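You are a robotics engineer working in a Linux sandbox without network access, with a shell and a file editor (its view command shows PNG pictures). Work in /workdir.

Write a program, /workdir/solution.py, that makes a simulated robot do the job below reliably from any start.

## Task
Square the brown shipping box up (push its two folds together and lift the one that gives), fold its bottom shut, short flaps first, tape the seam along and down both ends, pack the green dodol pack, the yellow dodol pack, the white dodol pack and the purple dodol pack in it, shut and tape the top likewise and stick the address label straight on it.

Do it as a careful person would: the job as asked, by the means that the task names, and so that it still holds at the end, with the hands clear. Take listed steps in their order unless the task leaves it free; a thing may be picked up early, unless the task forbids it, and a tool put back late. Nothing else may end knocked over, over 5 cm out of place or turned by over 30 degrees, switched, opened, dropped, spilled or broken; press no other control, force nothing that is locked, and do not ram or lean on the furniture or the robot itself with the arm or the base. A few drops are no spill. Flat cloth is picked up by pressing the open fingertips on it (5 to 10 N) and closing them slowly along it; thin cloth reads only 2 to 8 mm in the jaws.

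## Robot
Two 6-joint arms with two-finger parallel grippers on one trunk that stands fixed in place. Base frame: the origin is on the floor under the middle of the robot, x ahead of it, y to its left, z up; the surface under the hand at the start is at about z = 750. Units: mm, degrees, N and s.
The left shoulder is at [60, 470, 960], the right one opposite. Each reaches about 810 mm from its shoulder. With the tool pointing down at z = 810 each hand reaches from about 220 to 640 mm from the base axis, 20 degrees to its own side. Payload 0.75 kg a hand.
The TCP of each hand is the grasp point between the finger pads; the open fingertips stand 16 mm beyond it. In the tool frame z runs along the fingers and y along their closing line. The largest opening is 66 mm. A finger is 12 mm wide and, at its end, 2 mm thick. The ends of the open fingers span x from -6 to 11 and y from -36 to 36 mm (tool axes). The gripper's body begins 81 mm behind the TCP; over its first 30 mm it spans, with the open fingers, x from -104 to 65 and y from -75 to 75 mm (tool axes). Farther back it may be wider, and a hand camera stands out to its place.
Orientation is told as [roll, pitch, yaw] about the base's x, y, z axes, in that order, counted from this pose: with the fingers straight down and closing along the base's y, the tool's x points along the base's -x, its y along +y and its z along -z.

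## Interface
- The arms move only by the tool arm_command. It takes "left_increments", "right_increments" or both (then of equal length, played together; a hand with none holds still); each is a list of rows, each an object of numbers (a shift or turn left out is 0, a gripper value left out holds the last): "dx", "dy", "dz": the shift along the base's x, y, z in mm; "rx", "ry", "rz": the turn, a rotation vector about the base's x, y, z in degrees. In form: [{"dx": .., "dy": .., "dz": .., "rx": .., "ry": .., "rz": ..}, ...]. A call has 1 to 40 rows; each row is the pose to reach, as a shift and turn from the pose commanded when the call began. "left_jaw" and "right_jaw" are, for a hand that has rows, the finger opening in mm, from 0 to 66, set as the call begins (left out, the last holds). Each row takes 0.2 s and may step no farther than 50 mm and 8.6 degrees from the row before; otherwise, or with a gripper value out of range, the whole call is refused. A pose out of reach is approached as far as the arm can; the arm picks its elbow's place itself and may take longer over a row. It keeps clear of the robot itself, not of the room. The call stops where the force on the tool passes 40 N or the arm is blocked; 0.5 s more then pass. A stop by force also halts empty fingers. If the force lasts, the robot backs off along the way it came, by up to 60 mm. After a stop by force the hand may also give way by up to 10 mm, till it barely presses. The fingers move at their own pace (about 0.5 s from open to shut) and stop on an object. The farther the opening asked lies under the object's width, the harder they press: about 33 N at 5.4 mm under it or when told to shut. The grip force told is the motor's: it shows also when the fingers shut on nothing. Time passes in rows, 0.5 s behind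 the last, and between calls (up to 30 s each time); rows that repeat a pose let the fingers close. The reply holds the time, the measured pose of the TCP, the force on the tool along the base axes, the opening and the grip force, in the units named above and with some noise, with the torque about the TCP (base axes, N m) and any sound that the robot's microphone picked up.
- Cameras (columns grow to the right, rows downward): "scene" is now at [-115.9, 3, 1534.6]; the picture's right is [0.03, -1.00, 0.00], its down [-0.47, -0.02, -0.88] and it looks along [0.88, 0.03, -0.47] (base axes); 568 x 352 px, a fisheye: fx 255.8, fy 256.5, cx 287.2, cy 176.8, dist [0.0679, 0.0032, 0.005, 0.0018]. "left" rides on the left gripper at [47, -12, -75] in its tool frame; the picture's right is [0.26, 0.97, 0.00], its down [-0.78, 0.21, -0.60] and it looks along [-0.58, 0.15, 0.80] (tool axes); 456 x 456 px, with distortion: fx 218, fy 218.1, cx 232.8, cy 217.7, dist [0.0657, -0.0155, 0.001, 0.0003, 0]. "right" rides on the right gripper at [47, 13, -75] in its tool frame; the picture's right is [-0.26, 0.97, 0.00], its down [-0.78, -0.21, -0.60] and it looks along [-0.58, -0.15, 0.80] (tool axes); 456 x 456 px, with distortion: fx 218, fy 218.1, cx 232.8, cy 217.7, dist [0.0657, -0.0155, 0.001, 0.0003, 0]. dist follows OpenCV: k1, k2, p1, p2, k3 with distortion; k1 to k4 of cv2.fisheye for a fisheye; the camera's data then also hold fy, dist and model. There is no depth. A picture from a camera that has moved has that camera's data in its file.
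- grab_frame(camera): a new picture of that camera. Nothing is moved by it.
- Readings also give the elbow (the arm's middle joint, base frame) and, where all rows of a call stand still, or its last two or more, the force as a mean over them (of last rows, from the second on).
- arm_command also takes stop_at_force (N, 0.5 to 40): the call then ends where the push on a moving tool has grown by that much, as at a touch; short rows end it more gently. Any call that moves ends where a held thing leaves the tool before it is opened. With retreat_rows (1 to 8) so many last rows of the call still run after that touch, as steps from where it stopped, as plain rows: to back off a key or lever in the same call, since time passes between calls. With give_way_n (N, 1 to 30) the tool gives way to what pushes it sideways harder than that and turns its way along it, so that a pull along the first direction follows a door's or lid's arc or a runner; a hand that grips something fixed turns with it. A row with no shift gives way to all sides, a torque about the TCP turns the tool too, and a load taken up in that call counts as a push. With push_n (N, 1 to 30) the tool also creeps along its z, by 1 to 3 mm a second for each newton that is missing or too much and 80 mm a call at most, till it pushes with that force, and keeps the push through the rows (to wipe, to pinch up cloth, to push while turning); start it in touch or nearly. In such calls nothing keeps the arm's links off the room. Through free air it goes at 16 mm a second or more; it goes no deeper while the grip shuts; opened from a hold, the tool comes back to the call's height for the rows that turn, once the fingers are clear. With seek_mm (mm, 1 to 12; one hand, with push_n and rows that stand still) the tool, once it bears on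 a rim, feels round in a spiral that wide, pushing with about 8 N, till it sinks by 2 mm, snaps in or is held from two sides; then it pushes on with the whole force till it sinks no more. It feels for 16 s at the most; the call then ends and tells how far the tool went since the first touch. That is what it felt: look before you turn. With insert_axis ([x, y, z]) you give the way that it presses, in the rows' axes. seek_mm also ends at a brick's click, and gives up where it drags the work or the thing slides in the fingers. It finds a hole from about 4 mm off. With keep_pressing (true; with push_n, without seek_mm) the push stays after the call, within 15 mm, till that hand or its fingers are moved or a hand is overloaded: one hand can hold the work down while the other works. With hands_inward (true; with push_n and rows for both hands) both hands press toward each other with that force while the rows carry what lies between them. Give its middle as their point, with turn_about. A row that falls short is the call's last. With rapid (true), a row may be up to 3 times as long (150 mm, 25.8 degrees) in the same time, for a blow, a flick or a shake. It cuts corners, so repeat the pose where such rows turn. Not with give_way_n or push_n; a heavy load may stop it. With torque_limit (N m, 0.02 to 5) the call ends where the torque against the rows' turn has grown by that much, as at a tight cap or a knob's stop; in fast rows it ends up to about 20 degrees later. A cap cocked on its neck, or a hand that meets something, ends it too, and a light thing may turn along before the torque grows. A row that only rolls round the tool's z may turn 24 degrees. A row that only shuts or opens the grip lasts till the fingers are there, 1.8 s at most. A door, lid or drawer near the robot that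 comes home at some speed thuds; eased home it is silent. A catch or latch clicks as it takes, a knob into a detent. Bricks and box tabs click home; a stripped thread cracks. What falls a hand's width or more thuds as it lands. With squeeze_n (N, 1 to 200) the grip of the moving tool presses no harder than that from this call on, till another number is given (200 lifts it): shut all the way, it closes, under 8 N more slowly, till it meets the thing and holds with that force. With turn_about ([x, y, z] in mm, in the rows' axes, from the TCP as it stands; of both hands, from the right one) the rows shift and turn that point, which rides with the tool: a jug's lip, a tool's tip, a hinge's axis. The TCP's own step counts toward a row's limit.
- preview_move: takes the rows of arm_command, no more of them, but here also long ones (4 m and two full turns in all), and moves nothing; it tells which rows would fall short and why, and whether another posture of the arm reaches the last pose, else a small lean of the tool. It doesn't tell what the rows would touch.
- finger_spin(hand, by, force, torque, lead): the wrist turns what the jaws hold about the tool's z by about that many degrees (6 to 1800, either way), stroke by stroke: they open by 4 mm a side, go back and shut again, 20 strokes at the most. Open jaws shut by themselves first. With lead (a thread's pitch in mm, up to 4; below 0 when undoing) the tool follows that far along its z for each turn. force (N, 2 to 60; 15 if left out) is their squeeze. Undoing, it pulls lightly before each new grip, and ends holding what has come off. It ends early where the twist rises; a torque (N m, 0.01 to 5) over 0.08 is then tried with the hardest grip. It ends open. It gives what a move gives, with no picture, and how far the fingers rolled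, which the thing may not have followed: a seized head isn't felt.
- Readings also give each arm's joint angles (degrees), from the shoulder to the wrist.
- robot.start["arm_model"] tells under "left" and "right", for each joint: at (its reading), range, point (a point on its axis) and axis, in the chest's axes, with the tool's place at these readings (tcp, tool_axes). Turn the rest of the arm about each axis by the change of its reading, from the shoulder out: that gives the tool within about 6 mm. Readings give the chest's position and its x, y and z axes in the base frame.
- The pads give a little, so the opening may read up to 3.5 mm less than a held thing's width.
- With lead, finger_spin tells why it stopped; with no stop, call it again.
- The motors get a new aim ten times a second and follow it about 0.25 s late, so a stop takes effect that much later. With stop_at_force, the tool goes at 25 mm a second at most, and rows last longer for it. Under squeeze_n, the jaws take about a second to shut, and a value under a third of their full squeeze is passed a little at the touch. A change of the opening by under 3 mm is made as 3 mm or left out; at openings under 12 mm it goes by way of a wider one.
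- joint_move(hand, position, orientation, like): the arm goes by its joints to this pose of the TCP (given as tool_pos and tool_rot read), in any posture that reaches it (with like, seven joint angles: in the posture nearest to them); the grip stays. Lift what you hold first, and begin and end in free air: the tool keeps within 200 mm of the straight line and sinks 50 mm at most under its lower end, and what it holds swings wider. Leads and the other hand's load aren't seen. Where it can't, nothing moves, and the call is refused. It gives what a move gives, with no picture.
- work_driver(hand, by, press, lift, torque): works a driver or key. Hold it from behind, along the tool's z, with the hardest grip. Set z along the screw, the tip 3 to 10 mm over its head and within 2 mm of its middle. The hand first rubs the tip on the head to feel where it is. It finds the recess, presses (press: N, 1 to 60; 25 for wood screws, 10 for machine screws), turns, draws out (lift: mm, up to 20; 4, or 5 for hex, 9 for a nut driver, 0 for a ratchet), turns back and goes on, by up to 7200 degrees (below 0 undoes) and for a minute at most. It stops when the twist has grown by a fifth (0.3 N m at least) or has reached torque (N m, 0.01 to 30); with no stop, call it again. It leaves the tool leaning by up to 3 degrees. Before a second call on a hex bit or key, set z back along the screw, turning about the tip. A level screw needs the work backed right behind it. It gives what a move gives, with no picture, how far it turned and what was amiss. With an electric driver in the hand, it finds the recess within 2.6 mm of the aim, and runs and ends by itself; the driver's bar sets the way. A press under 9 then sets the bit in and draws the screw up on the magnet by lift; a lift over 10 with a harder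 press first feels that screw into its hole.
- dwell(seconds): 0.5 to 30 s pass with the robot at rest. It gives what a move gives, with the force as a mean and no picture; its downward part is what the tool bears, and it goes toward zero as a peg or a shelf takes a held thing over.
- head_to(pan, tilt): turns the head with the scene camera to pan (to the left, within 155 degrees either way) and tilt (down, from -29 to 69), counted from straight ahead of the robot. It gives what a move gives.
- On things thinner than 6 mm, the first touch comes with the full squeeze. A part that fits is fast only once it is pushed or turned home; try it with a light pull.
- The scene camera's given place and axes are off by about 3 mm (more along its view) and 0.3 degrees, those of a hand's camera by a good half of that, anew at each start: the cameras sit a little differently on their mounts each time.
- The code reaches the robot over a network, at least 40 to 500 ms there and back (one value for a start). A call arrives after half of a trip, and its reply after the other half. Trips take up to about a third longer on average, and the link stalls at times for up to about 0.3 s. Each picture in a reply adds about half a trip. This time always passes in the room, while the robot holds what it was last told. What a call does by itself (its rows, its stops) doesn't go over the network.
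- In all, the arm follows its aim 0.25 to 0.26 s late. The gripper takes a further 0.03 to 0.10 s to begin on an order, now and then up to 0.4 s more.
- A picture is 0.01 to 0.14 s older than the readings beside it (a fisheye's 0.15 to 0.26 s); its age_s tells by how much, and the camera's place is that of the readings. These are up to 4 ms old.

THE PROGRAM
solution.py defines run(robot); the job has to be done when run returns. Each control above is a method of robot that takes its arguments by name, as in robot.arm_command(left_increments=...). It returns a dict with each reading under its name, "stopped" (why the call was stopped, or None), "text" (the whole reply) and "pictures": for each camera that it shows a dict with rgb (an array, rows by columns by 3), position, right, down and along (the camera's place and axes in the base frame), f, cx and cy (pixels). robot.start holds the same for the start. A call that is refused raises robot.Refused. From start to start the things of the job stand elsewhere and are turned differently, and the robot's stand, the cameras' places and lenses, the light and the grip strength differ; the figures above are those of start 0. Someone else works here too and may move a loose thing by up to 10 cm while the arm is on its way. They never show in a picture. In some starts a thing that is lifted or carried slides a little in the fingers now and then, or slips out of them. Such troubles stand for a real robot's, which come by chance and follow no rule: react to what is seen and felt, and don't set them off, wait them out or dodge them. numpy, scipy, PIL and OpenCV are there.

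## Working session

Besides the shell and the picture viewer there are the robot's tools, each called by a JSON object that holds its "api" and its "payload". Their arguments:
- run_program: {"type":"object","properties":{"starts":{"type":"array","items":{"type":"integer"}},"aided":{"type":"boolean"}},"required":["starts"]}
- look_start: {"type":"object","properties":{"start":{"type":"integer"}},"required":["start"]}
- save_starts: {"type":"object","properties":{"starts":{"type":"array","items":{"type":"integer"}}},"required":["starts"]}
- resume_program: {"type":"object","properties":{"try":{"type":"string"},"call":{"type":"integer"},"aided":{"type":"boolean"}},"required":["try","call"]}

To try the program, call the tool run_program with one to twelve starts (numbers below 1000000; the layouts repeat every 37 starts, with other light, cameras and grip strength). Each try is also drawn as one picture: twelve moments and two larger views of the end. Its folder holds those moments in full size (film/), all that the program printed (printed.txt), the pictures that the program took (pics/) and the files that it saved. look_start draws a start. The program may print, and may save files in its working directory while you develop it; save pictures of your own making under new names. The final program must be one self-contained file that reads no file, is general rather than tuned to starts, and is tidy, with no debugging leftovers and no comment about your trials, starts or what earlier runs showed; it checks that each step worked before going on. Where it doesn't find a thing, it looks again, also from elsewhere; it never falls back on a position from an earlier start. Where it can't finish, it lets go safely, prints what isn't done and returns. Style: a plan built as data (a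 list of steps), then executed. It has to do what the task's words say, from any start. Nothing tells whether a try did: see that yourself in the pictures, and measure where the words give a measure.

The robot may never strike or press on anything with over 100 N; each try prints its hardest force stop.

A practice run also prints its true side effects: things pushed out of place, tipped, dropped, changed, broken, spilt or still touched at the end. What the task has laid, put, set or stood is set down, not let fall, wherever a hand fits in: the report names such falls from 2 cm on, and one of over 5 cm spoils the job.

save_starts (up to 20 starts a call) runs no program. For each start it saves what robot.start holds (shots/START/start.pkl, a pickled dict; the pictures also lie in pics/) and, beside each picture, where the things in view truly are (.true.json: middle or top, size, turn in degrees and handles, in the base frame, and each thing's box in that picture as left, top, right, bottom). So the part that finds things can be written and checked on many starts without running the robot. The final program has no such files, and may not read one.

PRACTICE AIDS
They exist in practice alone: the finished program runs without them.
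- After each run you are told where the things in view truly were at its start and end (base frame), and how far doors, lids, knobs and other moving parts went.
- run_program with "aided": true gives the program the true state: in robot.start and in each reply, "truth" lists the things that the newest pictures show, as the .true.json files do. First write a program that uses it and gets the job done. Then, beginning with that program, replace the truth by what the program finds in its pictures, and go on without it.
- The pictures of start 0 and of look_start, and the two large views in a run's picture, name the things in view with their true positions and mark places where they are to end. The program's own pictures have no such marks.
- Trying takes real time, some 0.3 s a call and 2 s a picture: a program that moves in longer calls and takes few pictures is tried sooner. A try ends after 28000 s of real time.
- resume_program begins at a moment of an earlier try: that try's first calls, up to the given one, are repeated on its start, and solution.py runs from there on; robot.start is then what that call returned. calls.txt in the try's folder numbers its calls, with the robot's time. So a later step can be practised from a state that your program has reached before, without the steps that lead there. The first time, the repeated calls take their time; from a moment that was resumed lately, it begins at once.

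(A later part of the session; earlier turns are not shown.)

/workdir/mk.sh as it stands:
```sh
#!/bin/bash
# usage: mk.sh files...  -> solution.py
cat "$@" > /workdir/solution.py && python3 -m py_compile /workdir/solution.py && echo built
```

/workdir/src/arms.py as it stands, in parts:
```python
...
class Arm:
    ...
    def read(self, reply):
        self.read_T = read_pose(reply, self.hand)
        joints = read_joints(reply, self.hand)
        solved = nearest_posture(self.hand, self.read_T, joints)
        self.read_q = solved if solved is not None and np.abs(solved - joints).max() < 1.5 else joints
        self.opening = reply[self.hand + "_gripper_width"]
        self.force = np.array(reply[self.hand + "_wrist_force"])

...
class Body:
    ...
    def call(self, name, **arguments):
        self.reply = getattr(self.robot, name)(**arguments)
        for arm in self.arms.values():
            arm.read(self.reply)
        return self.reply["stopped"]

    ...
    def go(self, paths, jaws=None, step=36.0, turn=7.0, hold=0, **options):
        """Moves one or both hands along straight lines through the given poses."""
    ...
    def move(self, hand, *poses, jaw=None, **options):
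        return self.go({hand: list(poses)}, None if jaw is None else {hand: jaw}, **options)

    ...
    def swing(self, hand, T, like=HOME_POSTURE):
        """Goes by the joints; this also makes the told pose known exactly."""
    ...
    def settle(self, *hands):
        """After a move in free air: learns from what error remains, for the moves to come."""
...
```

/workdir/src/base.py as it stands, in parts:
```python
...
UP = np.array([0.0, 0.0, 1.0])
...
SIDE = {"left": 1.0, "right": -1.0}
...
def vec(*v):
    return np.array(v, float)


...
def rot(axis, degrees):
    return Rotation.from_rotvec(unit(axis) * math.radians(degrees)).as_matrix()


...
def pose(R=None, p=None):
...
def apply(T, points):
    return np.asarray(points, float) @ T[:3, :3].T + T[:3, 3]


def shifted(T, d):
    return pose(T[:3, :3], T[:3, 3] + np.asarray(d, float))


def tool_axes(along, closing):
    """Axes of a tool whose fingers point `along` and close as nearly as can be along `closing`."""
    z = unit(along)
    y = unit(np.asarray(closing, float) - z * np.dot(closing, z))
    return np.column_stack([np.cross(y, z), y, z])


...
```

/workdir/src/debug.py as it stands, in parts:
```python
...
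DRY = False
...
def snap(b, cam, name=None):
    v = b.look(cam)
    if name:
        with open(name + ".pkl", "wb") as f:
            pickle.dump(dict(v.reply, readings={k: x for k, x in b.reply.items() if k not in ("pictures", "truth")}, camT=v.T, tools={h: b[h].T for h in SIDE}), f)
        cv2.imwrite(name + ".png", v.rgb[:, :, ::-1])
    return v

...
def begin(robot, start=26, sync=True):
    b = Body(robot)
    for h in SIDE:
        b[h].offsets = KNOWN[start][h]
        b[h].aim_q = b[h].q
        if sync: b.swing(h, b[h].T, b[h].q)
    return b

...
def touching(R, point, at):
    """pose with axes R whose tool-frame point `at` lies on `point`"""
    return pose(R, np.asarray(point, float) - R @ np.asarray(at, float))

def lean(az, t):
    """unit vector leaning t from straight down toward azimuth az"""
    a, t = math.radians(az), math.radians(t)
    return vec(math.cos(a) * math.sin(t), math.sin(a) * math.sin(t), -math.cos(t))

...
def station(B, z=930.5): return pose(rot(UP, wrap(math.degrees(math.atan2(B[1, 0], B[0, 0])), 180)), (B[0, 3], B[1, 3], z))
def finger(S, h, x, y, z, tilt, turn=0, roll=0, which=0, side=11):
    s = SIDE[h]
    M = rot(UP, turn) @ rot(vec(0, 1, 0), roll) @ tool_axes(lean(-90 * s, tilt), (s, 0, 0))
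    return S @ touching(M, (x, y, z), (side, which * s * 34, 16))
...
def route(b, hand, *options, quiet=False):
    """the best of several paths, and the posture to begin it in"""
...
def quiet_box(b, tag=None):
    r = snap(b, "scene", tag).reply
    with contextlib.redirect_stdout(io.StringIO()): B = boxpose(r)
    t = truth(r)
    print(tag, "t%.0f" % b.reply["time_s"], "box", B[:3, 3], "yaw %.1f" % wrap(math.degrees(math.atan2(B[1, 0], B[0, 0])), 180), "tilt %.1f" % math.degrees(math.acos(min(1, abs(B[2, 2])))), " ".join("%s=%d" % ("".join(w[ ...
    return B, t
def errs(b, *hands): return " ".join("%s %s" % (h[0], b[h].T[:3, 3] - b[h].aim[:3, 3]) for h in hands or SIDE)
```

```bash
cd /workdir
tail -32 runs/050_start26/calls.txt; cat exp/e23.py exp/e24.py
```

```text
317 883.8 s grab_frame
318 886.2 s arm_command
319 886.5 s grab_frame
320 888.9 s joint_move
321 890.8 s arm_command
322 891.2 s grab_frame
323 893.2 s arm_command
324 895.7 s arm_command
325 901.4 s arm_command
326 901.9 s grab_frame
327 905.3 s arm_command
328 906.8 s arm_command
329 909.1 s arm_command
330 912.2 s arm_command
331 912.5 s grab_frame
332 914.8 s arm_command
333 915.2 s grab_frame
334 916.9 s joint_move
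335 918.6 s arm_command
336 918.9 s grab_frame
337 921.0 s arm_command
338 922.9 s arm_command
339 925.4 s arm_command
340 926.5 s joint_move
341 926.9 s grab_frame
342 931.8 s arm_command
343 933.2 s arm_command
344 935.0 s arm_command
345 937.7 s arm_command
346 938.0 s grab_frame
347 940.3 s arm_command
348 940.6 s grab_frame

def run(robot):
    b = begin(robot)
    B = boxpose(snap(b, "scene", "s0").reply)
    def rep(tag, cam="scene"): show(b, tag); r = snap(b, cam, tag).reply; boxtruth(r); return boxpose(r)
    def go(*states, **kw):
        if b.go({h: [s[h] for s in states] for h in states[0]}, **kw): raise Failed("stop")
    go({h: shifted(b[h].aim, (0, 20 * SIDE[h], 60)) for h in SIDE}, {h: shifted(b[h].aim, (0, 130 * SIDE[h], 110)) for h in SIDE})
    grasp = B @ pose(tool_axes((0, 0, 1), (0, 1, 0)), (0, 81.75, -48 - 81 + 16))
    H = inv(B) @ grasp
    def at(yaw, c): return pose(rot(UP, yaw) @ np.diag([1., -1, -1]), c)
    path = [shifted(grasp, (0, 0, 70)), grasp, shifted(grasp, (0, 0, 20)), at(-45, (400, -70, 899)) @ H, at(-22, (400, -60, 899)) @ H, at(-22, (400, -60, 878)) @ H]
    path, q0 = best_flip(b, "right", path)
    b.swing("right", path[0], q0)
    b.move("right", path[0], jaw=40); b.settle("right"); b.move("right", path[1], step=15); b.grip("right", 0)
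    b.move("right", *path[2:5], step=20); b.move("right", path[5], step=6); b.grip("right", 40)
    b.move("right", shifted(b["right"].aim, (0, 0, 70)), jaw=40)
    B = rep("turned")
    if DRY: B = at(-22, (400, -60, 879))
    def station(B): return pose(rot(UP, wrap(math.degrees(math.atan2(B[1, 0], B[0, 0])), 180)), (B[0, 3], B[1, 3], 927))
    S = station(B)
    def spot(s, x, a, r, off):
        a = math.radians(a)
        u, w = r * math.sin(a) - off * math.cos(a), r * math.cos(a) + off * math.sin(a)
        return vec(x, s * (80 - u), w)
    def finger(h, a, r, tilt, off, turn=0):
        s = SIDE[h]
        return S @ touching(rot(UP, turn) @ tool_axes(lean(-90 * s, tilt), (s, 0, 0)), spot(s, -45, a, r, off + 3.5), (-4 if a < 90 - tilt else 11, 0, 16))
    def both(a, off=0): return {h: finger(h, a, 50, np.interp(a, (0, 90), (60, 45)), off) for h in SIDE}
    pre = both(0, 22)
    for h in SIDE:
        b.move(h, shifted(b[h].aim, (0, SIDE[h] * 40, 20)), jaw=66)
        b.swing(h, shifted(pre[h], (0, SIDE[h] * 30, 70)))
    go(pre); b.settle("left", "right")
    go(both(0), both(15, -3), both(29, -5), both(45, -6), step=8); rep("a45")
    go(both(60, -7), both(75, -8), both(90, -10), step=8); rep("a90")
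    b.call("dwell", seconds=15)
    b.move("right", finger("right", 90, 42, 50, -10), step=5)
    b.move("left", finger("left", 90, 60, 50, -5), finger("left", 90, 93, 52, -5), finger("left", 90, 93, 52, -14), step=6); B = rep("cross")
    b.move("right", shifted(b["right"].aim, (-15, -40, 70)), step=15)
    if not DRY: S = station(B)
    b.move("left", finger("left", 90, 80, 40, -20, 55), step=4, turn=4); rep("held")
    # gun
    G = pose(rot(UP, 10), (459, -498, 779))
    grasp = G @ down((-52, -18, -4), 180)
    H = inv(G @ down((-52, -18, -4), 0, 43) @ pose(rot(UP, 180))) @ G
    best = None
    for turn in (-120 - 2, 240 - 2):
        def held(p, yaw, at): R = rot(UP, yaw) @ rot(Y_AXIS, p) @ H[:3, :3].T; return pose(R, at)
        path = [shifted(grasp, (0, 0, 70)), grasp] + [shifted(grasp, G[:3, :3] @ vec(193 * (1 - math.cos(a)), 0, 193 * math.sin(a))) for a in (0.25, 0.5, 0.75)] + [held(43, 10 + turn * t, (450, -500 + 80 * t, 1000 + 50 * t)) for t in np.linspace(0, 1, 6)] + [held(85, 10 + turn, (500, -330, 1100))]
        for q in postures("right", path[0]):
            qs = [q]
            for T in spaced({0: path[0]}, {0: path}, 30, 6)[0]:
                n = nearest_posture("right", T, qs[-1])
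                if not in_range(n, 2) or np.abs(n - qs[-1]).max() > 40: break
                qs.append(n)
            else: best = path, q; print("gun path", turn, q, qs[-1])
    path, q = best
    b.move("right", shifted(b["right"].aim, (0, -80, 30)), jaw=46)
    b.swing("right", shifted(path[0], (0, 0, 80)), q)
    b.move("right", path[0]); b.settle("right"); snap(b, "right", "gun0"); b.move("right", grasp, step=15); show(b, "g", "right")
    b.grip("right", 0); snap(b, "right", "gun1")
    b["right"].load = (0.25, vec(50, 0, 45))
    b.move("right", *path[2:5], step=12)
    if not DRY: gun_in_hand(b, H, snap(b, "scene", "s1").reply)
    b["right"].load = (0.4, vec(50, 0, 45))
    b.move("right", path[5], step=12)
    if not DRY: gun_in_hand(b, H, snap(b, "scene", "s2").reply); snap(b, "right", "gun2")
    b.move("right", *path[6:], step=25, turn=7)
    if not DRY: gun_in_hand(b, H, snap(b, "scene", "s3").reply); snap(b, "right", "gun3")

def run(robot):
    b = begin(robot, sync=False)
    B = boxpose(snap(b, "scene", "s0").reply)
    def rep(tag, cam="scene"): show(b, tag); r = snap(b, cam, tag).reply; boxtruth(r); return boxpose(r)
    def station(B): return pose(rot(UP, wrap(math.degrees(math.atan2(B[1, 0], B[0, 0])), 180)), (B[0, 3], B[1, 3], 930.5))
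    S = station(B)
    def finger(h, x, y, z, tilt, turn=0, roll=0, which=0):
        s = SIDE[h]
        R = rot(UP, turn) @ rot(vec(0, 1, 0), roll) @ tool_axes(lean(-90 * s, tilt), (s, 0, 0))
        return S @ touching(R, (x, y, z), (11, which * s * 34, 16))
    b.swing("right", (finger("right", -45, -34, 0, 47), -8 * UP), b["right"].q)
    b.swing("left", (finger("left", -45, 31, 0, 45), -8 * UP), b["left"].q)
    b.move("right", (finger("right", -45, -38, 0, 55), -11 * UP), step=4, turn=3); rep("sync")
    b["left"].tip = vec(11, 34, 16)
    b.move("left", *[(finger("left", -11, 31, 0, tilt, turn, roll, 1), -7 * UP) for tilt, turn, roll in ((45, 0, 8), (40, 30, 10), (35, 60, 10))], step=5, turn=4); rep("swung")
    b["left"].tip = vec(11, 0, 16)
    b.move("left", (finger("left", -11, 31, 0, 35, 62, 0, 1), -14 * UP), step=4, turn=3); rep("both")
    b.move("right", finger("right", -45, -38, 12, 55), shifted(finger("right", -45, -80, 70, 55), (0, 0, 0)), step=12); rep("held")
    # gun
    G = pose(rot(UP, 10), (459, -498, 779))
    grasp = G @ down((-52, -18, -4), 180)
    H = inv(G @ down((-52, -18, -4), 0, 38) @ pose(rot(UP, 180))) @ G
    best = None
    for turn in (-120 - 2, 240 - 2):
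        def held(p, yaw, at): R = rot(UP, yaw) @ rot(Y_AXIS, p) @ H[:3, :3].T; return pose(R, at)
        path = [shifted(grasp, (0, 0, 70)), grasp] + [shifted(grasp, G[:3, :3] @ vec(193 * (1 - math.cos(a)), 0, 193 * math.sin(a))) for a in (0.25, 0.5, 0.75)] + [held(38, 10 + turn * t, (450, -500 + 80 * t, 1000 + 50 * t)) for t in np.linspace(0, 1, 6)] + [held(85, 10 + turn, (500, -330, 1100))]
        for q in postures("right", path[0]):
            qs = [q]
            for T, _ in spaced({0: path[0]}, {0: path}, 30, 6)[0]:
                n = nearest_posture("right", T, qs[-1])
                if not in_range(n, 2) or np.abs(n - qs[-1]).max() > 40: break
                qs.append(n)
            else: best = path, q; print("gun path", turn, q, qs[-1])
    path, q = best
    b.move("right", shifted(b["right"].aim, (0, -80, 30)), jaw=46)
    b.swing("right", shifted(path[0], (0, 0, 80)), q)
    b.move("right", path[0]); b.settle("right"); snap(b, "right", "gun0"); b.move("right", grasp, step=15); show(b, "g", "right")
    b.grip("right", 0); snap(b, "right", "gun1")
    b["right"].load = (0.25, vec(50, 0, 45))
    b.move("right", *path[2:5], step=12)
    if not DRY: gun_in_hand(b, H, snap(b, "scene", "s1").reply)
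    b["right"].load = (0.4, vec(50, 0, 45))
    b.move("right", path[5], step=12)
    if not DRY: gun_in_hand(b, H, snap(b, "scene", "s2").reply); snap(b, "right", "gun2")
    b.move("right", *path[6:], step=25, turn=7)
    if not DRY: gun_in_hand(b, H, snap(b, "scene", "s3").reply); snap(b, "right", "gun3")
```

```bash
cd /workdir; cat exp/e25.py exp/e28.py exp/e26.py exp/e16.py exp/e13.py exp/e17.py
```

```text
def run(robot):
    b = begin(robot, sync=False)
    R, L = b["right"], b["left"]
    R.load = (0.4, vec(50, 0, 45))
    r = snap(b, "scene", "s0").reply; B = boxpose(r); boxtruth(r)
    S = pose(rot(UP, wrap(math.degrees(math.atan2(B[1, 0], B[0, 0])), 180)), (B[0, 3], B[1, 3], 930.5))
    G = pose(rot(UP, 10), (459, -498, 779))
    H = gun_in_hand(b, inv(G @ down((-52, -18, -4), 0, 38) @ pose(rot(UP, 180))) @ G, r)
    R.tip = apply(H, ROLLER)
    b.swing("right", R.T, R.q)
    def finger(h, x, y, z, tilt, turn=0, roll=0, which=0):
        s = SIDE[h]
        M = rot(UP, turn) @ rot(vec(0, 1, 0), roll) @ tool_axes(lean(-90 * s, tilt), (s, 0, 0))
        return S @ touching(M, (x, y, z), (11, which * s * 34, 16))
    def at(x, z, tilt=0, y=0, f=(0, 0)):
        M = rot(Y_AXIS, -tilt) @ np.column_stack([(0, 0, -1), (1, 0, 0), (0, -1, 0)])
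        return S @ pose(M, vec(x, y, z) - M @ ROLLER) @ inv(H), S[:3, :3] @ vec(f[0], 0, f[1])
    def step(tag, *poses, **kw):
        b.move("right", *poses, **dict(dict(step=6, turn=3, hold=2), **kw))
        print(tag, "roller", apply(inv(S) @ R.T @ H, ROLLER), "F", S[:3, :3].T @ R.force, heard(b))
        v = snap(b, "scene", tag); boxtruth(v.reply)
        if not DRY and "red tape gun" in truth(v.reply): gun_in_hand(b, H, v.reply)
    b.move("right", at(150, 10, 0, -130), at(150, -20, 0, 0), at(145, -58), turn=5); b.settle("right")
    r = snap(b, "scene", "s2").reply
    if not DRY and "red tape gun" in truth(r): H = gun_in_hand(b, H, r)
    step("touch", at(130, -58), at(126, -58), at(126, -58, f=(-7, 0)))
    step("up", at(126, -12, f=(-7, 0)))
    step("edge", at(126, -2, f=(-5, 0)), at(122, 8, f=(-4, -4)), at(113, 12.5, f=(-2, -6)), at(100, 12.5, 3, f=(-1, -8)))
    step("top", at(35, 12.5, 10, f=(-1, -8)))
    L.tip = vec(11, 0, 16)
    b.swing("left", finger("left", -11, 31, 3, 35, 62, 0, 1), L.q)
    b.move("left", finger("left", -11, 31, 15, 35, 62, 0, 1), finger("left", -10, 58, 18, 45), finger("left", -10, 58, 0, 45), (finger("left", -10, 58, 0, 45), -12 * UP), step=10)
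    boxtruth(snap(b, "scene", "side").reply)
    step("top2", at(-40, 12.5, 35, f=(-1, -8)), at(-100, 12.5, 52, f=(-1, -8)))
    step("edge2", at(-113, 12.5, 52, f=(0, -6)), at(-122, 9, 54, f=(2, -4)), at(-126, -2, 55, f=(5, -1)), at(-126, -12, 55, f=(6, 0)))
    step("wall", at(-126, -62, 55, f=(6, 0)))
    step("t40", at(-126, -62, 40, f=(5, 0)))
    step("t30", at(-128, -62, 30, f=(5, 0)))
    step("t20", at(-133, -62, 20, f=(5, 0)))
    step("away", at(-160, -62, 20), at(-165, 20, 20, -60))

def run(robot):
    b = begin(robot, sync=False)
    R, L = b["right"], b["left"]
    R.load = (0.4, vec(50, 0, 45))
    r = snap(b, "scene", "s0").reply; B = boxpose(r); boxtruth(r)
    S = station(B)
    H = gun_in_hand(b, GUN_H, r)
    R.tip = apply(H, ROLLER)
    at = lambda *a, **k: roller_at(S, H, *a, **k)
    b.swing("right", at(30, 10, 10, f=(0, -6)), R.q)
    def step(tag, *poses, **kw):
        b.move("right", *poses, **dict(dict(step=6, turn=3, hold=2), **kw))
        h = heard(b); r = snap(b, "scene", tag).reply; gun_report(b, tag, r, S, H, h)
    L.tip = vec(11, 0, 16)
    b.swing("left", finger(S, "left", -11, 31, 3, 35, 62, 0, 1), L.q)
    b.move("left", finger(S, "left", -11, 31, 15, 35, 62, 0, 1), finger(S, "left", 10, 90, 40, 50, 30), step=12)
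    step("free", at(-30, 10, 30, f=(0, -6)), at(-80, 10, 50, f=(0, -6)))
    if not DRY: S = station(boxpose(snap(b, "scene").reply))
    hold = lambda z: finger(S, "left", 45, 8, z, 50, 25)
    b.move("left", hold(25), hold(0), (hold(0), -16 * UP), step=8)
    step("top2", at(-112, 10, 52, f=(0, -6)))
    step("edge2", at(-118, 8, 52, f=(0, -4)), at(-127, 0, 54, f=(0, -1)), at(-127, -5, 55))
    step("touch", at(-123.5, -6, 55), at(-123.5, -8, 55, f=(2, 0)))
    step("wall", at(-123.5, -25, 55, f=(2, 0)))
    step("wall2", at(-123.5, -25, 55, f=(4, 0)), at(-123.5, -42, 55, f=(4, 0)))
    step("wall3", at(-123.5, -42, 55, f=(6, 0)), at(-123.5, -60, 55, f=(6, 0)))
    step("t40", at(-124, -60, 40, f=(3, 0)))
    step("t30", at(-128, -60, 30, f=(3, 0)))
    step("away", at(-175, -60, 30), at(-175, 20, 20, -160))

def run(robot):
    b = begin(robot, sync=False)
    R, L = b["right"], b["left"]
    R.load = (0.4, vec(50, 0, 45))
    r = snap(b, "scene", "s0").reply; B = boxpose(r); boxtruth(r)
    S = pose(rot(UP, wrap(math.degrees(math.atan2(B[1, 0], B[0, 0])), 180)), (B[0, 3], B[1, 3], 930.5))
    G = pose(rot(UP, 10), (459, -498, 779))
    H0 = inv(G @ down((-52, -18, -4), 0, 38) @ pose(rot(UP, 180))) @ G
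    H = gun_in_hand(b, H0, r)
    b.swing("right", R.T, R.q)
    b.swing("left", shifted(L.T, (0, 0, 8)), L.q)
    b.move("left", shifted(L.aim, (-20, 100, 100)))
    grasp = G @ down((-58, -18, 0), 180)
    turn = 238
    def held(p, yaw, at): M = rot(UP, yaw) @ rot(Y_AXIS, p) @ H0[:3, :3].T; return pose(M, at)
    path = [shifted(grasp, (0, 0, 70)), grasp] + [shifted(grasp, G[:3, :3] @ vec(193 * (1 - math.cos(a)), 0, 193 * math.sin(a))) for a in (0.25, 0.5, 0.75)] + [held(38, 10 + turn * t, (450, -500 + 80 * t, 1000 + 50 * t)) for t in np.linspace(0, 1, 6)] + [held(85, 10 + turn, (500, -330, 1100))]
    b.move("right", shifted(R.aim, (60, -200, 0)), *path[:4:-1], step=25)
    if not DRY: gun_in_hand(b, H, snap(b, "scene", "s1").reply)
    b.move("right", path[4], step=12); b.settle("right")
    b.move("right", path[3], step=10); guntruth(snap(b, "scene").reply)
    R.load = (0.25, vec(50, 0, 45))
    b.move("right", path[2], path[1], step=10); guntruth(snap(b, "scene").reply)
    R.load = (0, vec(0, 0, 0))
    b.move("right", path[1], hold=2); guntruth(snap(b, "scene").reply)
    b.grip("right", 46); b.move("right", path[0], shifted(path[0], (0, 0, 100))); guntruth(snap(b, "scene", "s2").reply)
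    T = aim_cam("right", apply(S, (190, -40, 80)), apply(S, (113, 0, -40)), up=S[:3, 0] * -1 + UP, below=-10)
    b.swing("right", T); snap(b, "right", "far")
    b.move("right", shifted(T, (0, -50, 100)))
    T = aim_cam("right", apply(S, (-210, -40, 60)), apply(S, (-113, 0, -40)), up=S[:3, 0] + UP, below=-10)
    b.swing("right", shifted(T, (0, -50, 100))); b.move("right", T); snap(b, "right", "near")
    b.move("right", shifted(T, (0, -150, 100))); snap(b, "scene", "s3")

def run(robot):
    b = begin(robot)
    B = boxpose(snap(b, "scene", "s0").reply)
    def rep(tag, cam="scene"): boxtruth(snap(b, cam, tag).reply, tag + " t%.0f" % b.reply["time_s"])
    c = B[:3, 3]; yaw = math.degrees(math.atan2(B[1, 0], B[0, 0])) + 90
    S = pose(rot(UP, yaw), (c[0], c[1], 923))
    def finger(h, a, r, tilt, off=3.5):
        s = SIDE[h]; a = math.radians(a)
        u, w = r * math.sin(a) - off * math.cos(a), r * math.cos(a) + off * math.sin(a)
        return S @ touching(tool_axes(lean(-90 * s, tilt), (s, 0, 0)), (0, s * (110 - u), w), (11, 0, 16))
    def both(a, off=3.5): return {h: finger(h, a, 50, np.interp(a, (70, 90, 130, 150), (28, 25, 15, 10)), off) for h in SIDE}
    def go(*states, **kw): return b.go({h: [s[h] for s in states] for h in SIDE}, **kw)
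    pre = both(70, 25)
    for h in SIDE: b.swing(h, shifted(pre[h], (0, SIDE[h] * 10, 70)))
    go(pre); b.settle("left", "right")
    for top, secs in ((128, 30), (128, 60), (128, 120), (138, 20), (148, 20)):
        go(*[both(a) for a in (75, 90, 105, 120, top)], step=10)
        for k in range(max(1, secs // 30)): b.call("dwell", seconds=min(secs, 30))
        rep("a%d" % top)
        go(both(110), both(85), pre, step=12); rep("rest")
        if secs == 120 or top == 148:
            b.call("dwell", seconds=30); rep("later")

def run(robot):
    b = begin(robot)
    B = boxpose(snap(b, "scene", "s0").reply)
    def rep(tag, cam="scene"): show(b, tag); r = snap(b, cam, tag).reply; boxtruth(r); return boxpose(r)
    H = inv(B) @ b["right"].T
    def at(yaw, c): return pose(rot(UP, yaw) @ np.diag([1., -1, -1]), c) @ H
    b.move("right", shifted(b["right"].aim, (0, 0, 20)), at(-45, (410, -150, 899)), at(-90, (400, -120, 899)), at(-90, (390, -75, 899)), step=20)
    b.move("right", at(-90, (390, -75, 878)), step=6)
    b.grip("right", 40)
    b.move("right", shifted(b["right"].aim, (0, 0, 70)), jaw=40)
    B = rep("turned")
    c = B[:3, 3]; yaw = math.degrees(math.atan2(B[1, 0], B[0, 0])) + 90
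    S = pose(rot(UP, yaw), (c[0], c[1], 923))
    def finger(h, a, r, tilt, off=3.5):
        s = SIDE[h]; a = math.radians(a)
        u, w = r * math.sin(a) - off * math.cos(a), r * math.cos(a) + off * math.sin(a)
        return S @ touching(tool_axes(lean(-90 * s, tilt), (1, 0, 0)), (0, s * (110 - u), w), (3.5, 0, 16))
    def both(a, off=3.5): return {h: finger(h, a, 58, np.interp(a, (0, 90, 130), (50, 25, 15)) if h == "left" else np.interp(a, (0, 90), (50, 10)), off + 5) for h in SIDE}
    def go(*states, **kw): return b.go({h: [s[h] for s in states] for h in SIDE}, **kw)
    pre = both(0, 30)
    b.move("right", b["right"].aim, jaw=0); b.move("left", b["left"].aim, jaw=0)
    for h in SIDE:
        b.move(h, shifted(b[h].aim, (0, 0, 30)))
        b.swing(h, shifted(pre[h], (0, SIDE[h] * 30, 60)))
    go(pre); b.settle("left", "right")
    def off(tag):
        T = {h: b[h].aim for h in SIDE}
        go({h: shifted(T[h], (0, 0, 30)) for h in SIDE}, {h: shifted(pre[h], (0, 0, 50)) for h in SIDE}, step=15); rep(tag)
    go(*[both(a) for a in (0, 15, 30, 45)], step=10); rep("a45")
    go(*[both(a) for a in (60, 75, 90)], step=10); rep("a90")
    off("r90")
    go(*[both(a) for a in (30, 45, 60, 75, 90, 105, 120, 130)], step=12); rep("a130")
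    b.call("dwell", seconds=15)
    off("r130")

def run(robot):
    b = begin(robot)
    B = boxpose(snap(b, "scene", "s0").reply)
    def rep(tag, cam="scene"): show(b, tag); r = snap(b, cam, tag).reply; boxtruth(r); return boxpose(r)
    def go(*states, **kw):
        if b.go({h: [s[h] for s in states] for h in SIDE}, **kw): raise Failed("stop")
    go({h: shifted(b[h].aim, (0, 20 * SIDE[h], 60)) for h in SIDE}, {h: shifted(b[h].aim, (0, 130 * SIDE[h], 110)) for h in SIDE})
    grasp = B @ pose(tool_axes((0, 0, 1), (0, 1, 0)), (0, 81.75, -48 - 81 + 16))
    H = inv(B) @ grasp
    def at(yaw, c): return pose(rot(UP, yaw) @ np.diag([1., -1, -1]), c)
    path = [shifted(grasp, (0, 0, 70)), grasp, shifted(grasp, (0, 0, 20)), at(-45, (395, -70, 899)) @ H, at(0, (400, -60, 899)) @ H, at(0, (400, -60, 878)) @ H]
    path, q0 = best_flip(b, "right", path)
    b.swing("right", path[0], q0)
    b.move("right", path[0], jaw=40); b.settle("right"); b.move("right", path[1], step=15); b.grip("right", 0)
    b.move("right", *path[2:5], step=20); b.move("right", path[5], step=6); b.grip("right", 40)
    b.move("right", shifted(b["right"].aim, (0, 0, 70)), jaw=40)
    B = rep("turned")
    if DRY: B = at(0, (400, -60, 879))
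    c = B[:3, 3]; yaw = wrap(math.degrees(math.atan2(B[1, 0], B[0, 0])), 180)
    S = pose(rot(UP, yaw), (c[0], c[1], 927))
    def spot(s, x, a, r, off):
        a = math.radians(a)
        u, w = r * math.sin(a) - off * math.cos(a), r * math.cos(a) + off * math.sin(a)
        return vec(x, s * (80 - u), w)
    def finger(h, a, r, tilt, off):
        s = SIDE[h]
        return S @ touching(tool_axes(lean(-90 * s, tilt), (s, 0, 0)), spot(s, -35, a, r, off + 3.5), (-4 if a < 90 - tilt else 11, 0, 16))
    def both(a, off=0): return {h: finger(h, a, 50, np.interp(a, (0, 90), (60, 45)), off) for h in SIDE}
    pre = both(0, 22)
    for h in SIDE:
        b.move(h, shifted(b[h].aim, (0, SIDE[h] * 40, 20)), jaw=66)
        b.swing(h, shifted(pre[h], (0, SIDE[h] * 30, 70)))
    go(pre); b.settle("left", "right"); rep("pre")
    go(both(0), both(15), both(29), both(45), step=8); rep("a45")
    go(both(60), both(75), both(90), step=8); rep("a90")
    b.call("dwell", seconds=10)
    b.move("right", finger("right", 90, 42, 45, 0), step=5)
    b.move("left", finger("left", 90, 60, 50, 3), finger("left", 90, 95, 52, 3), finger("left", 90, 95, 52, -3), step=6); rep("cross")
    b.move("right", shifted(b["right"].aim, (0, -40, 60))); rep("held")
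    snap(b, "left", "l"); snap(b, "right", "r")
```

View /workdir/runs/050_start26/film.png

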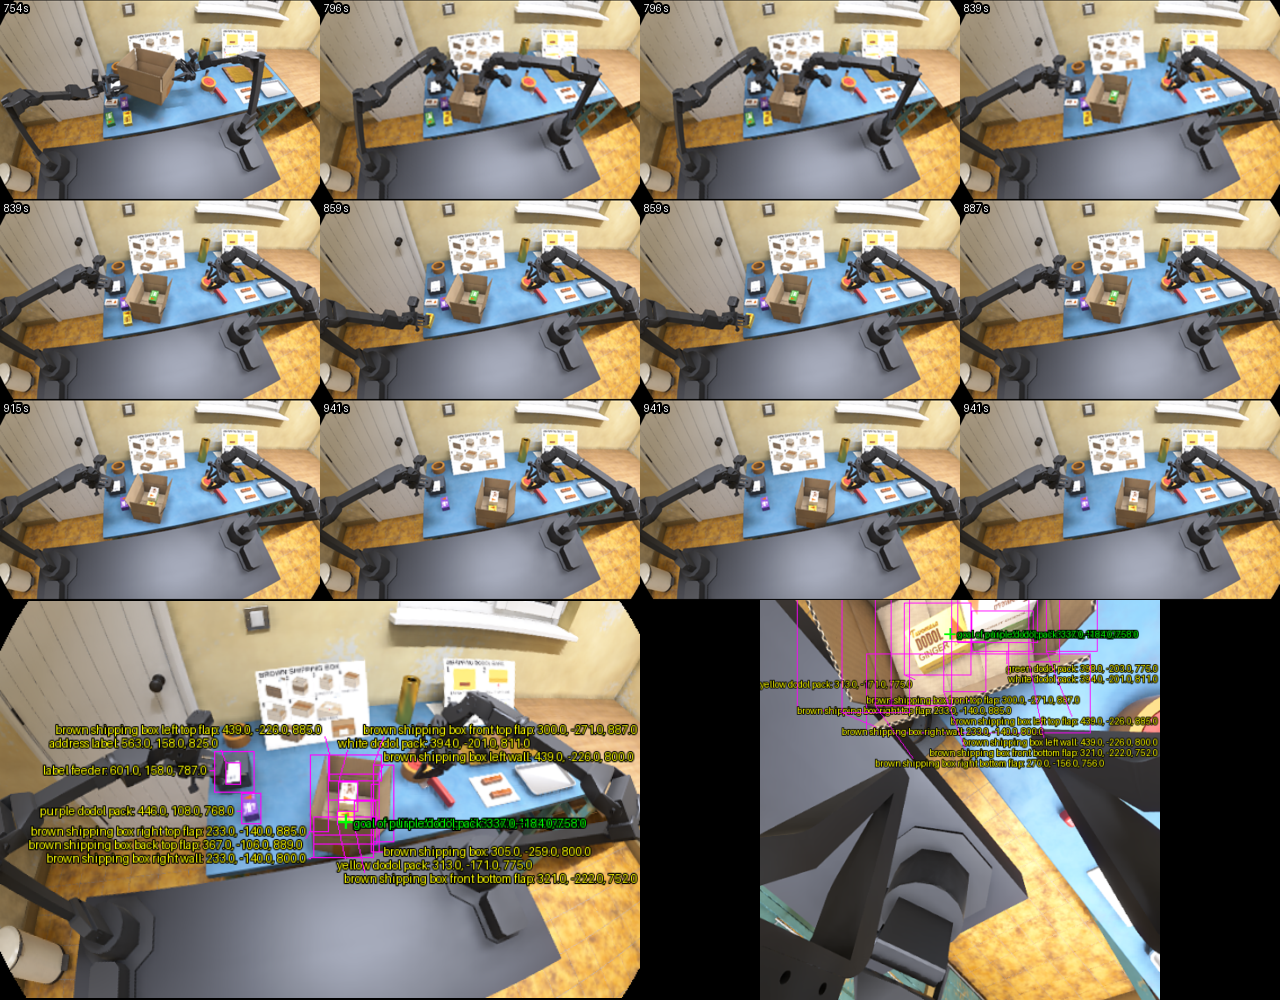

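```bash
cd /workdir; cat > src/clear.py <<'E'


# ---------------------------------------------------------------- keeping the hand clear of things

def block(low, high, pitch=14.0):
    """Points on the faces of a block."""
    axes = [np.linspace(a, b, max(2, math.ceil((b - a) / pitch) + 1)) for a, b in zip(low, high)]
    grid = np.stack(np.meshgrid(*axes, indexing="ij"), -1).reshape(-1, 3)
    return grid[((grid == low) | (grid == high)).any(1)]


def finger_points(opening):
    rows = []
    for z in (16, 8, 0, -10, -20, -30, -42, -55, -68):
        low, high = np.interp(-z, (-16, 52), (-4, -32)), np.interp(-z, (-16, 52), (11, 31))
        thick = np.interp(-z, (-16, 30, 55), (2, 20, 25))
        rows += [(x, s * (opening / 2 + y), z) for s in (-1, 1) for y in (0, thick)
                 for x in np.linspace(low, high, 2 if z > 0 else 4)]
    return np.array(rows)


HAND_BODY = np.concatenate([block((-30, -75, -105), (15, 75, -75)), block((30, -34, -97), (65, 34, -68)),
                            block((-104, -25, -140), (-40, 25, -90)), block((-40, -35, -215), (35, 35, -105), 24)])


def hand_points(opening):
    return np.concatenate([finger_points(opening), HAND_BODY])


def distances(points, blocks):
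    """From each point to each block (middles, axes, half sizes); below zero inside."""
    middles, axes, sizes = blocks
    d = np.abs(np.einsum("npi,pij->npj", points[:, None] - middles, axes)) - sizes
    return np.linalg.norm(np.maximum(d, 0), axis=-1) + np.minimum(d.max(-1), 0)
E
cat >> src/debug.py <<'E'

def hands_gap(b):
    from scipy.spatial import cKDTree
    P, Q = (apply(b[h].aim, hand_points(b[h].opening)) for h in SIDE)
    return cKDTree(P).query(Q)[0].min()
E
cat > exp/e42.py <<'E'

def run(robot):
    b = begin(robot, sync=False)
    R, L = b["right"], b["left"]
    for h in SIDE: b.swing(h, b[h].T, b[h].q)
    B, t = quiet_box(b, "open")
    if DRY: B = pose(rot(UP, -24.6), (400, -57, 800))
    S = station(B, 844)
    def rep(tag, cam=None):
        print(errs(b), "gap %.0f" % hands_gap(b)); quiet_box(b, tag)
        if cam: snap(b, cam, tag + cam)
    def arc(a, r, off):
        a = math.radians(a)
        return r * math.sin(a) - off * math.cos(a), r * math.cos(a) + off * math.sin(a)
    def normal(a): return math.cos(math.radians(a)), math.sin(math.radians(a))
    V = tool_axes((0, 0, -1), (1, 0, 0))
    def far(a, r=58, off=3.5, f=0):
        u, w = arc(a, r, off); c, s = normal(a)
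        return S @ touching(V, (110 - u, -40, w), (3.5, 33, 16)), S[:3, :3] @ vec(-c, 0, -s) * f
    def near(a, r=55, off=3.5, f=0):
        u, w = arc(a, r, off); c, s = normal(a)
        return S @ touching(tool_axes(lean(0, 45), (0, 1, 0)), (u - 110, 25, w), (-4 if a < 45 else 11, 0, 16)), S[:3, :3] @ vec(c, 0, -s) * f
    print("camera left", far(0)[0][:3, 0] @ S[:3, 1], "camera up", near(0)[0][2, 0])
    pre = {"right": far(0, 58, 20)[0], "left": near(0, 55, 25)[0]}
    for h, f in (("right", far), ("left", near)):
        path, q = route(b, h, [shifted(pre[h], (0, 0, 80)), pre[h], f(45), f(90)])
        b.swing(h, path[0], q)
    b.go({h: [pre[h]] for h in SIDE}, {"left": 30, "right": 66}, step=20); b.settle("left", "right"); rep("pre")
    angles = (0, 15, 30, 45, 60, 75, 90)
    b.go({"right": [far(a, f=7 * a / 90) for a in angles], "left": [near(a, f=8 * a / 90) for a in angles[:-1] + (97,)]}, step=8); rep("short", "right")
    b.call("dwell", seconds=10)
    R.tip = vec(3.5, 0, 16)
    b.move("right", far(90, 77, 1, 10), step=4); rep("slid", "right")
    b.move("left", near(90, 55, 10), near(60, 55, 30), shifted(near(0, 55, 25)[0], (0, 30, 60)), step=15); rep("let", "right")
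    def long(h, a, r=50, off=3.5, f=0, tilt=None):
        s = SIDE[h]; u, w = arc(a, r, off); c, sn = normal(a)
        tilt = np.interp(a, (0, 90), (60, 45)) if tilt is None else tilt
        return S @ touching(tool_axes(lean(-90 * s, tilt), (s, 0, 0)), (-45, s * (80 - u), w + 4), (-4 if a < 90 - tilt else 11, 0, 16)), S[:3, :3] @ vec(0, -s * c, -sn) * f
    def fold(h):
        p = long(h, -17, 50, 25)[0]
        path, q = route(b, h, [shifted(p, (0, 0, 90)), p, long(h, 45), long(h, 90)])
        b.swing(h, path[0], q); b.move(h, p, jaw=66, step=20); b.settle(h)
        b.move(h, *[long(h, a, f=max(0, 10 * a / 90)) for a in (-17, 0, 15, 30, 44, 46, 60)], step=8); rep(h + "60")
        b.move(h, *[long(h, a, f=max(0, 10 * a / 90)) for a in (75, 90)], step=8); rep(h + "90")
    fold("left")
    b.move("right", far(90, 77, 10)[0], far(90, 77, 110)[0], shifted(far(90, 77, 130)[0], (-30, -90, 0)), step=20); rep("off")
    fold("right")
    b.call("dwell", seconds=15)
    S = station(quiet_box(b, "both")[0] if not DRY else B, 851.5)
    b.move("right", (finger(S, "right", -45, -38, 0, 55), -11 * UP), step=4, turn=3)
    L.tip = vec(11, 34, 16)
    b.move("left", *[(finger(S, "left", -11, 31, 0, tilt, turn, roll, 1), -7 * UP) for tilt, turn, roll in ((45, 0, 8), (40, 30, 10), (35, 60, 10))], step=5, turn=4); rep("swung")
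    L.tip = vec(11, 0, 16)
    b.move("left", (finger(S, "left", -11, 31, 0, 35, 62, 0, 1), -14 * UP), step=4, turn=3)
    b.move("right", finger(S, "right", -45, -38, 12, 55), finger(S, "right", -45, -80, 70, 55), step=12); rep("held")
E
./mk.sh src/base.py src/cam.py src/boxmodel.py src/arms.py src/clear.py src/debug.py exp/e42.py; ls runs/050_start26/*.pkl; python3 dry.py runs/050_start26/white.pkl | cut -c1-170
```

```text
built
runs/050_start26/log.pkl
runs/050_start26/open.pkl
runs/050_start26/over_purple.pkl
runs/050_start26/over_white.pkl
runs/050_start26/over_yellow.pkl
runs/050_start26/pre_purple.pkl
runs/050_start26/pre_white.pkl
runs/050_start26/pre_yellow.pkl
runs/050_start26/purple.pkl
runs/050_start26/put_purple.pkl
runs/050_start26/put_white.pkl
runs/050_start26/put_yellow.pkl
runs/050_start26/white.pkl
runs/050_start26/yellow.pkl
open t919 box [399.9 -57.4 800. ] yaw -24.6 tilt 0.0 btf=-16 ftf=-18 ltf=0 rtf=0
camera left 1.0 camera up -0.7071067811865475
right option 0 score 12 [ 39.1  37.6  45.4   0.   97.  153.7] [ 47.1  34.5  76.9   0.   68.5 161.7] min|q5| 69
left option 0 score 22 [ 77.3  10.9 101.5 -48.9  48.3  80.3] [ 68.2  32.   93.6 -60.4  34.1  89.5] min|q5| 34
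l [-1.7 -0.7  0.7] r [-0.4  0.8  2.6] gap 165
pre t924 box [399.9 -57.4 800. ] yaw -24.6 tilt 0.0 btf=-16 ftf=-18 ltf=0 rtf=0
l [-1.5 -2.5 -1. ] r [-0.9  0.2 -1.6] gap 29
short t929 box [399.9 -57.4 800. ] yaw -24.6 tilt 0.0 btf=-16 ftf=-18 ltf=0 rtf=0
l [-1.5 -2.5 -1. ] r [ 0.7  2.1 11.5] gap 11
slid t940 box [399.9 -57.4 800. ] yaw -24.6 tilt 0.0 btf=-16 ftf=-18 ltf=0 rtf=0
l [-1.4  2.2 15.2] r [ 0.7  2.1 11.5] gap 97
let t944 box [399.9 -57.4 800. ] yaw -24.6 tilt 0.0 btf=-16 ftf=-18 ltf=0 rtf=0
left option 0 score 19 [  28.2   30.4   80.2 -117.5  -76.9   73.6] [  43.2   41.1   75.7 -128.3  -58.7   82.2] min|q5| 59
l [-11.5 -11.9   3.8] r [ 0.7  2.1 11.5] gap 26
left60 t951 box [399.9 -57.4 800. ] yaw -24.6 tilt 0.0 btf=-16 ftf=-18 ltf=0 rtf=0
l [ 1.1 -0.7 -2. ] r [ 0.7  2.1 11.5] gap 24
left90 t953 box [399.9 -57.4 800. ] yaw -24.6 tilt 0.0 btf=-16 ftf=-18 ltf=0 rtf=0
l [ 1.1 -0.7 -2. ] r [ 0.4 -2.7 14.3] gap 109
off t956 box [399.9 -57.4 800. ] yaw -24.6 tilt 0.0 btf=-16 ftf=-18 ltf=0 rtf=0
right option 0 score 17 [ 41.7 -13.  140.5 -76.  -21.1  62.7] [ 50.3  17.4 118.8 -89.  -10.6  78.2] min|q5| 11
l [ 1.1 -0.7 -2. ] r [-0.2  4.8  2.2] gap 54
right60 t964 box [399.9 -57.4 800. ] yaw -24.6 tilt 0.0 btf=-16 ftf=-18 ltf=0 rtf=0
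l [ 1.1 -0.7 -2. ] r [ 0.3  0.7 -2.7] gap 39
right90 t965 box [399.9 -57.4 800. ] yaw -24.6 tilt 0.0 btf=-16 ftf=-18 ltf=0 rtf=0
l [ 1.3 -4.6 16. ] r [-0.9 -4.  -7.3] gap 19
swung t986 box [399.9 -57.4 800. ] yaw -24.6 tilt 0.0 btf=-16 ftf=-18 ltf=0 rtf=0Traceback (most recent call last):
  File "/workdir/dry.py", line 36, in <module>
    f=Fake(); S['run'](f); print('dry ok, t',f.state['time_s'])
              ~~~~~~~~^^^
  File "/workdir/solution.py", line 734, in run
    b.move("left", (finger(S, "left", -11, 31, 0, 35, 62, 0, 1), -14 * UP), step=4, turn=3)
    ~~~~~~^^^^^^^^^^^^^^^^^^^^^^^^^^^^^^^^^^^^^^^^^^^^^^^^^^^^^^^^^^^^^^^^^^^^^^^^^^^^^^^^^
  File "/workdir/solution.py", line 424, in move
    return self.go({hand: list(poses)}, None if jaw is None else {hand: jaw}, **options)
           ~~~~~~~^^^^^^^^^^^^^^^^^^^^^^^^^^^^^^^^^^^^^^^^^^^^^^^^^^^^^^^^^^^^^^^^^^^^^^
  File "/workdir/solution.py", line 419, in go
    raise Failed(f"the {hand} hand cannot follow a path to {rows[hand][-1][0][:3, 3].round()}")
<run_path>.Failed: the left hand cannot follow a path to [376. -45. 871.]
```

```bash
cd /workdir; python3 - <<'E'
s=open('exp/e42.py').read()
s=s.replace("tool_axes(lean(0, 45), (0, 1, 0)), (u - 110, 25, w)","tool_axes(lean(0, 48), (0, -1, 0)), (u - 110, 30, w)")
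s=s.replace("(-4 if a < 45 else 11, 0, 16)), S[:3, :3] @ vec(c, 0, -s) * f","(-4 if a < 42 else 11, 0, 16)), S[:3, :3] @ vec(c, 0, -s) * f")
s=s.replace("p, long(h, 45), long(h, 90)])","p, long(h, 45), long(h, 90)] + [finger(station(B, 851.5), h, -11, 31, 0, 35, 62, 0, 1)] * (h == 'left'))")
open('exp/e42.py','w').write(s)
E
./mk.sh src/base.py src/cam.py src/boxmodel.py src/arms.py src/clear.py src/debug.py exp/e42.py; python3 dry.py runs/050_start26/white.pkl | grep -v "box \[" | cut -c1-170
```

```text
built
camera left 1.0 camera up 0.7431448254773942
right option 0 score 12 [ 39.1  37.6  45.4   0.   97.  153.7] [ 47.1  34.5  76.9   0.   68.5 161.7] min|q5| 69
left option 0 score 20 [ 77.1  10.2 103.1 -53.5  47.2 -96.3] [ 69.8  31.9  99.7 -73.9  33.3 -75.1] min|q5| 33
l [-1.8 -0.7  0.4] r [-0.4  0.8  2.6] gap 174
l [-1.8 -2.7 -1.3] r [-0.9  0.2 -1.6] gap 35
l [-1.8 -2.7 -1.3] r [ 0.7  2.1 11.5] gap 25
l [-1.4  2.4 14.8] r [ 0.7  2.1 11.5] gap 93
left option 0 score 20 [  28.2   30.4   80.2   62.5   76.9 -106.4] [59.8 35.3 81.5 -8.7 28.6 13.6] min|q5| 25
l [-11.5 -11.9   3.8] r [ 0.7  2.1 11.5] gap 26
l [ 1.1 -0.7 -2. ] r [ 0.7  2.1 11.5] gap 24
l [ 1.1 -0.7 -2. ] r [ 0.4 -2.7 14.3] gap 109
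right option 0 score 17 [ 41.7 -13.  140.5 -76.  -21.1  62.7] [ 50.3  17.4 118.8 -89.  -10.6  78.2] min|q5| 11
l [ 1.1 -0.7 -2. ] r [-0.2  4.8  2.2] gap 54
l [ 1.1 -0.7 -2. ] r [ 0.3  0.7 -2.7] gap 39
l [ 1.3 -4.6 16. ] r [-0.9 -4.  -7.3] gap 19
l [-1.9  0.5 -5.6] r [ 0.7 -2.1 11.9] gap 21
dry ok, t 989.9000000000002
```

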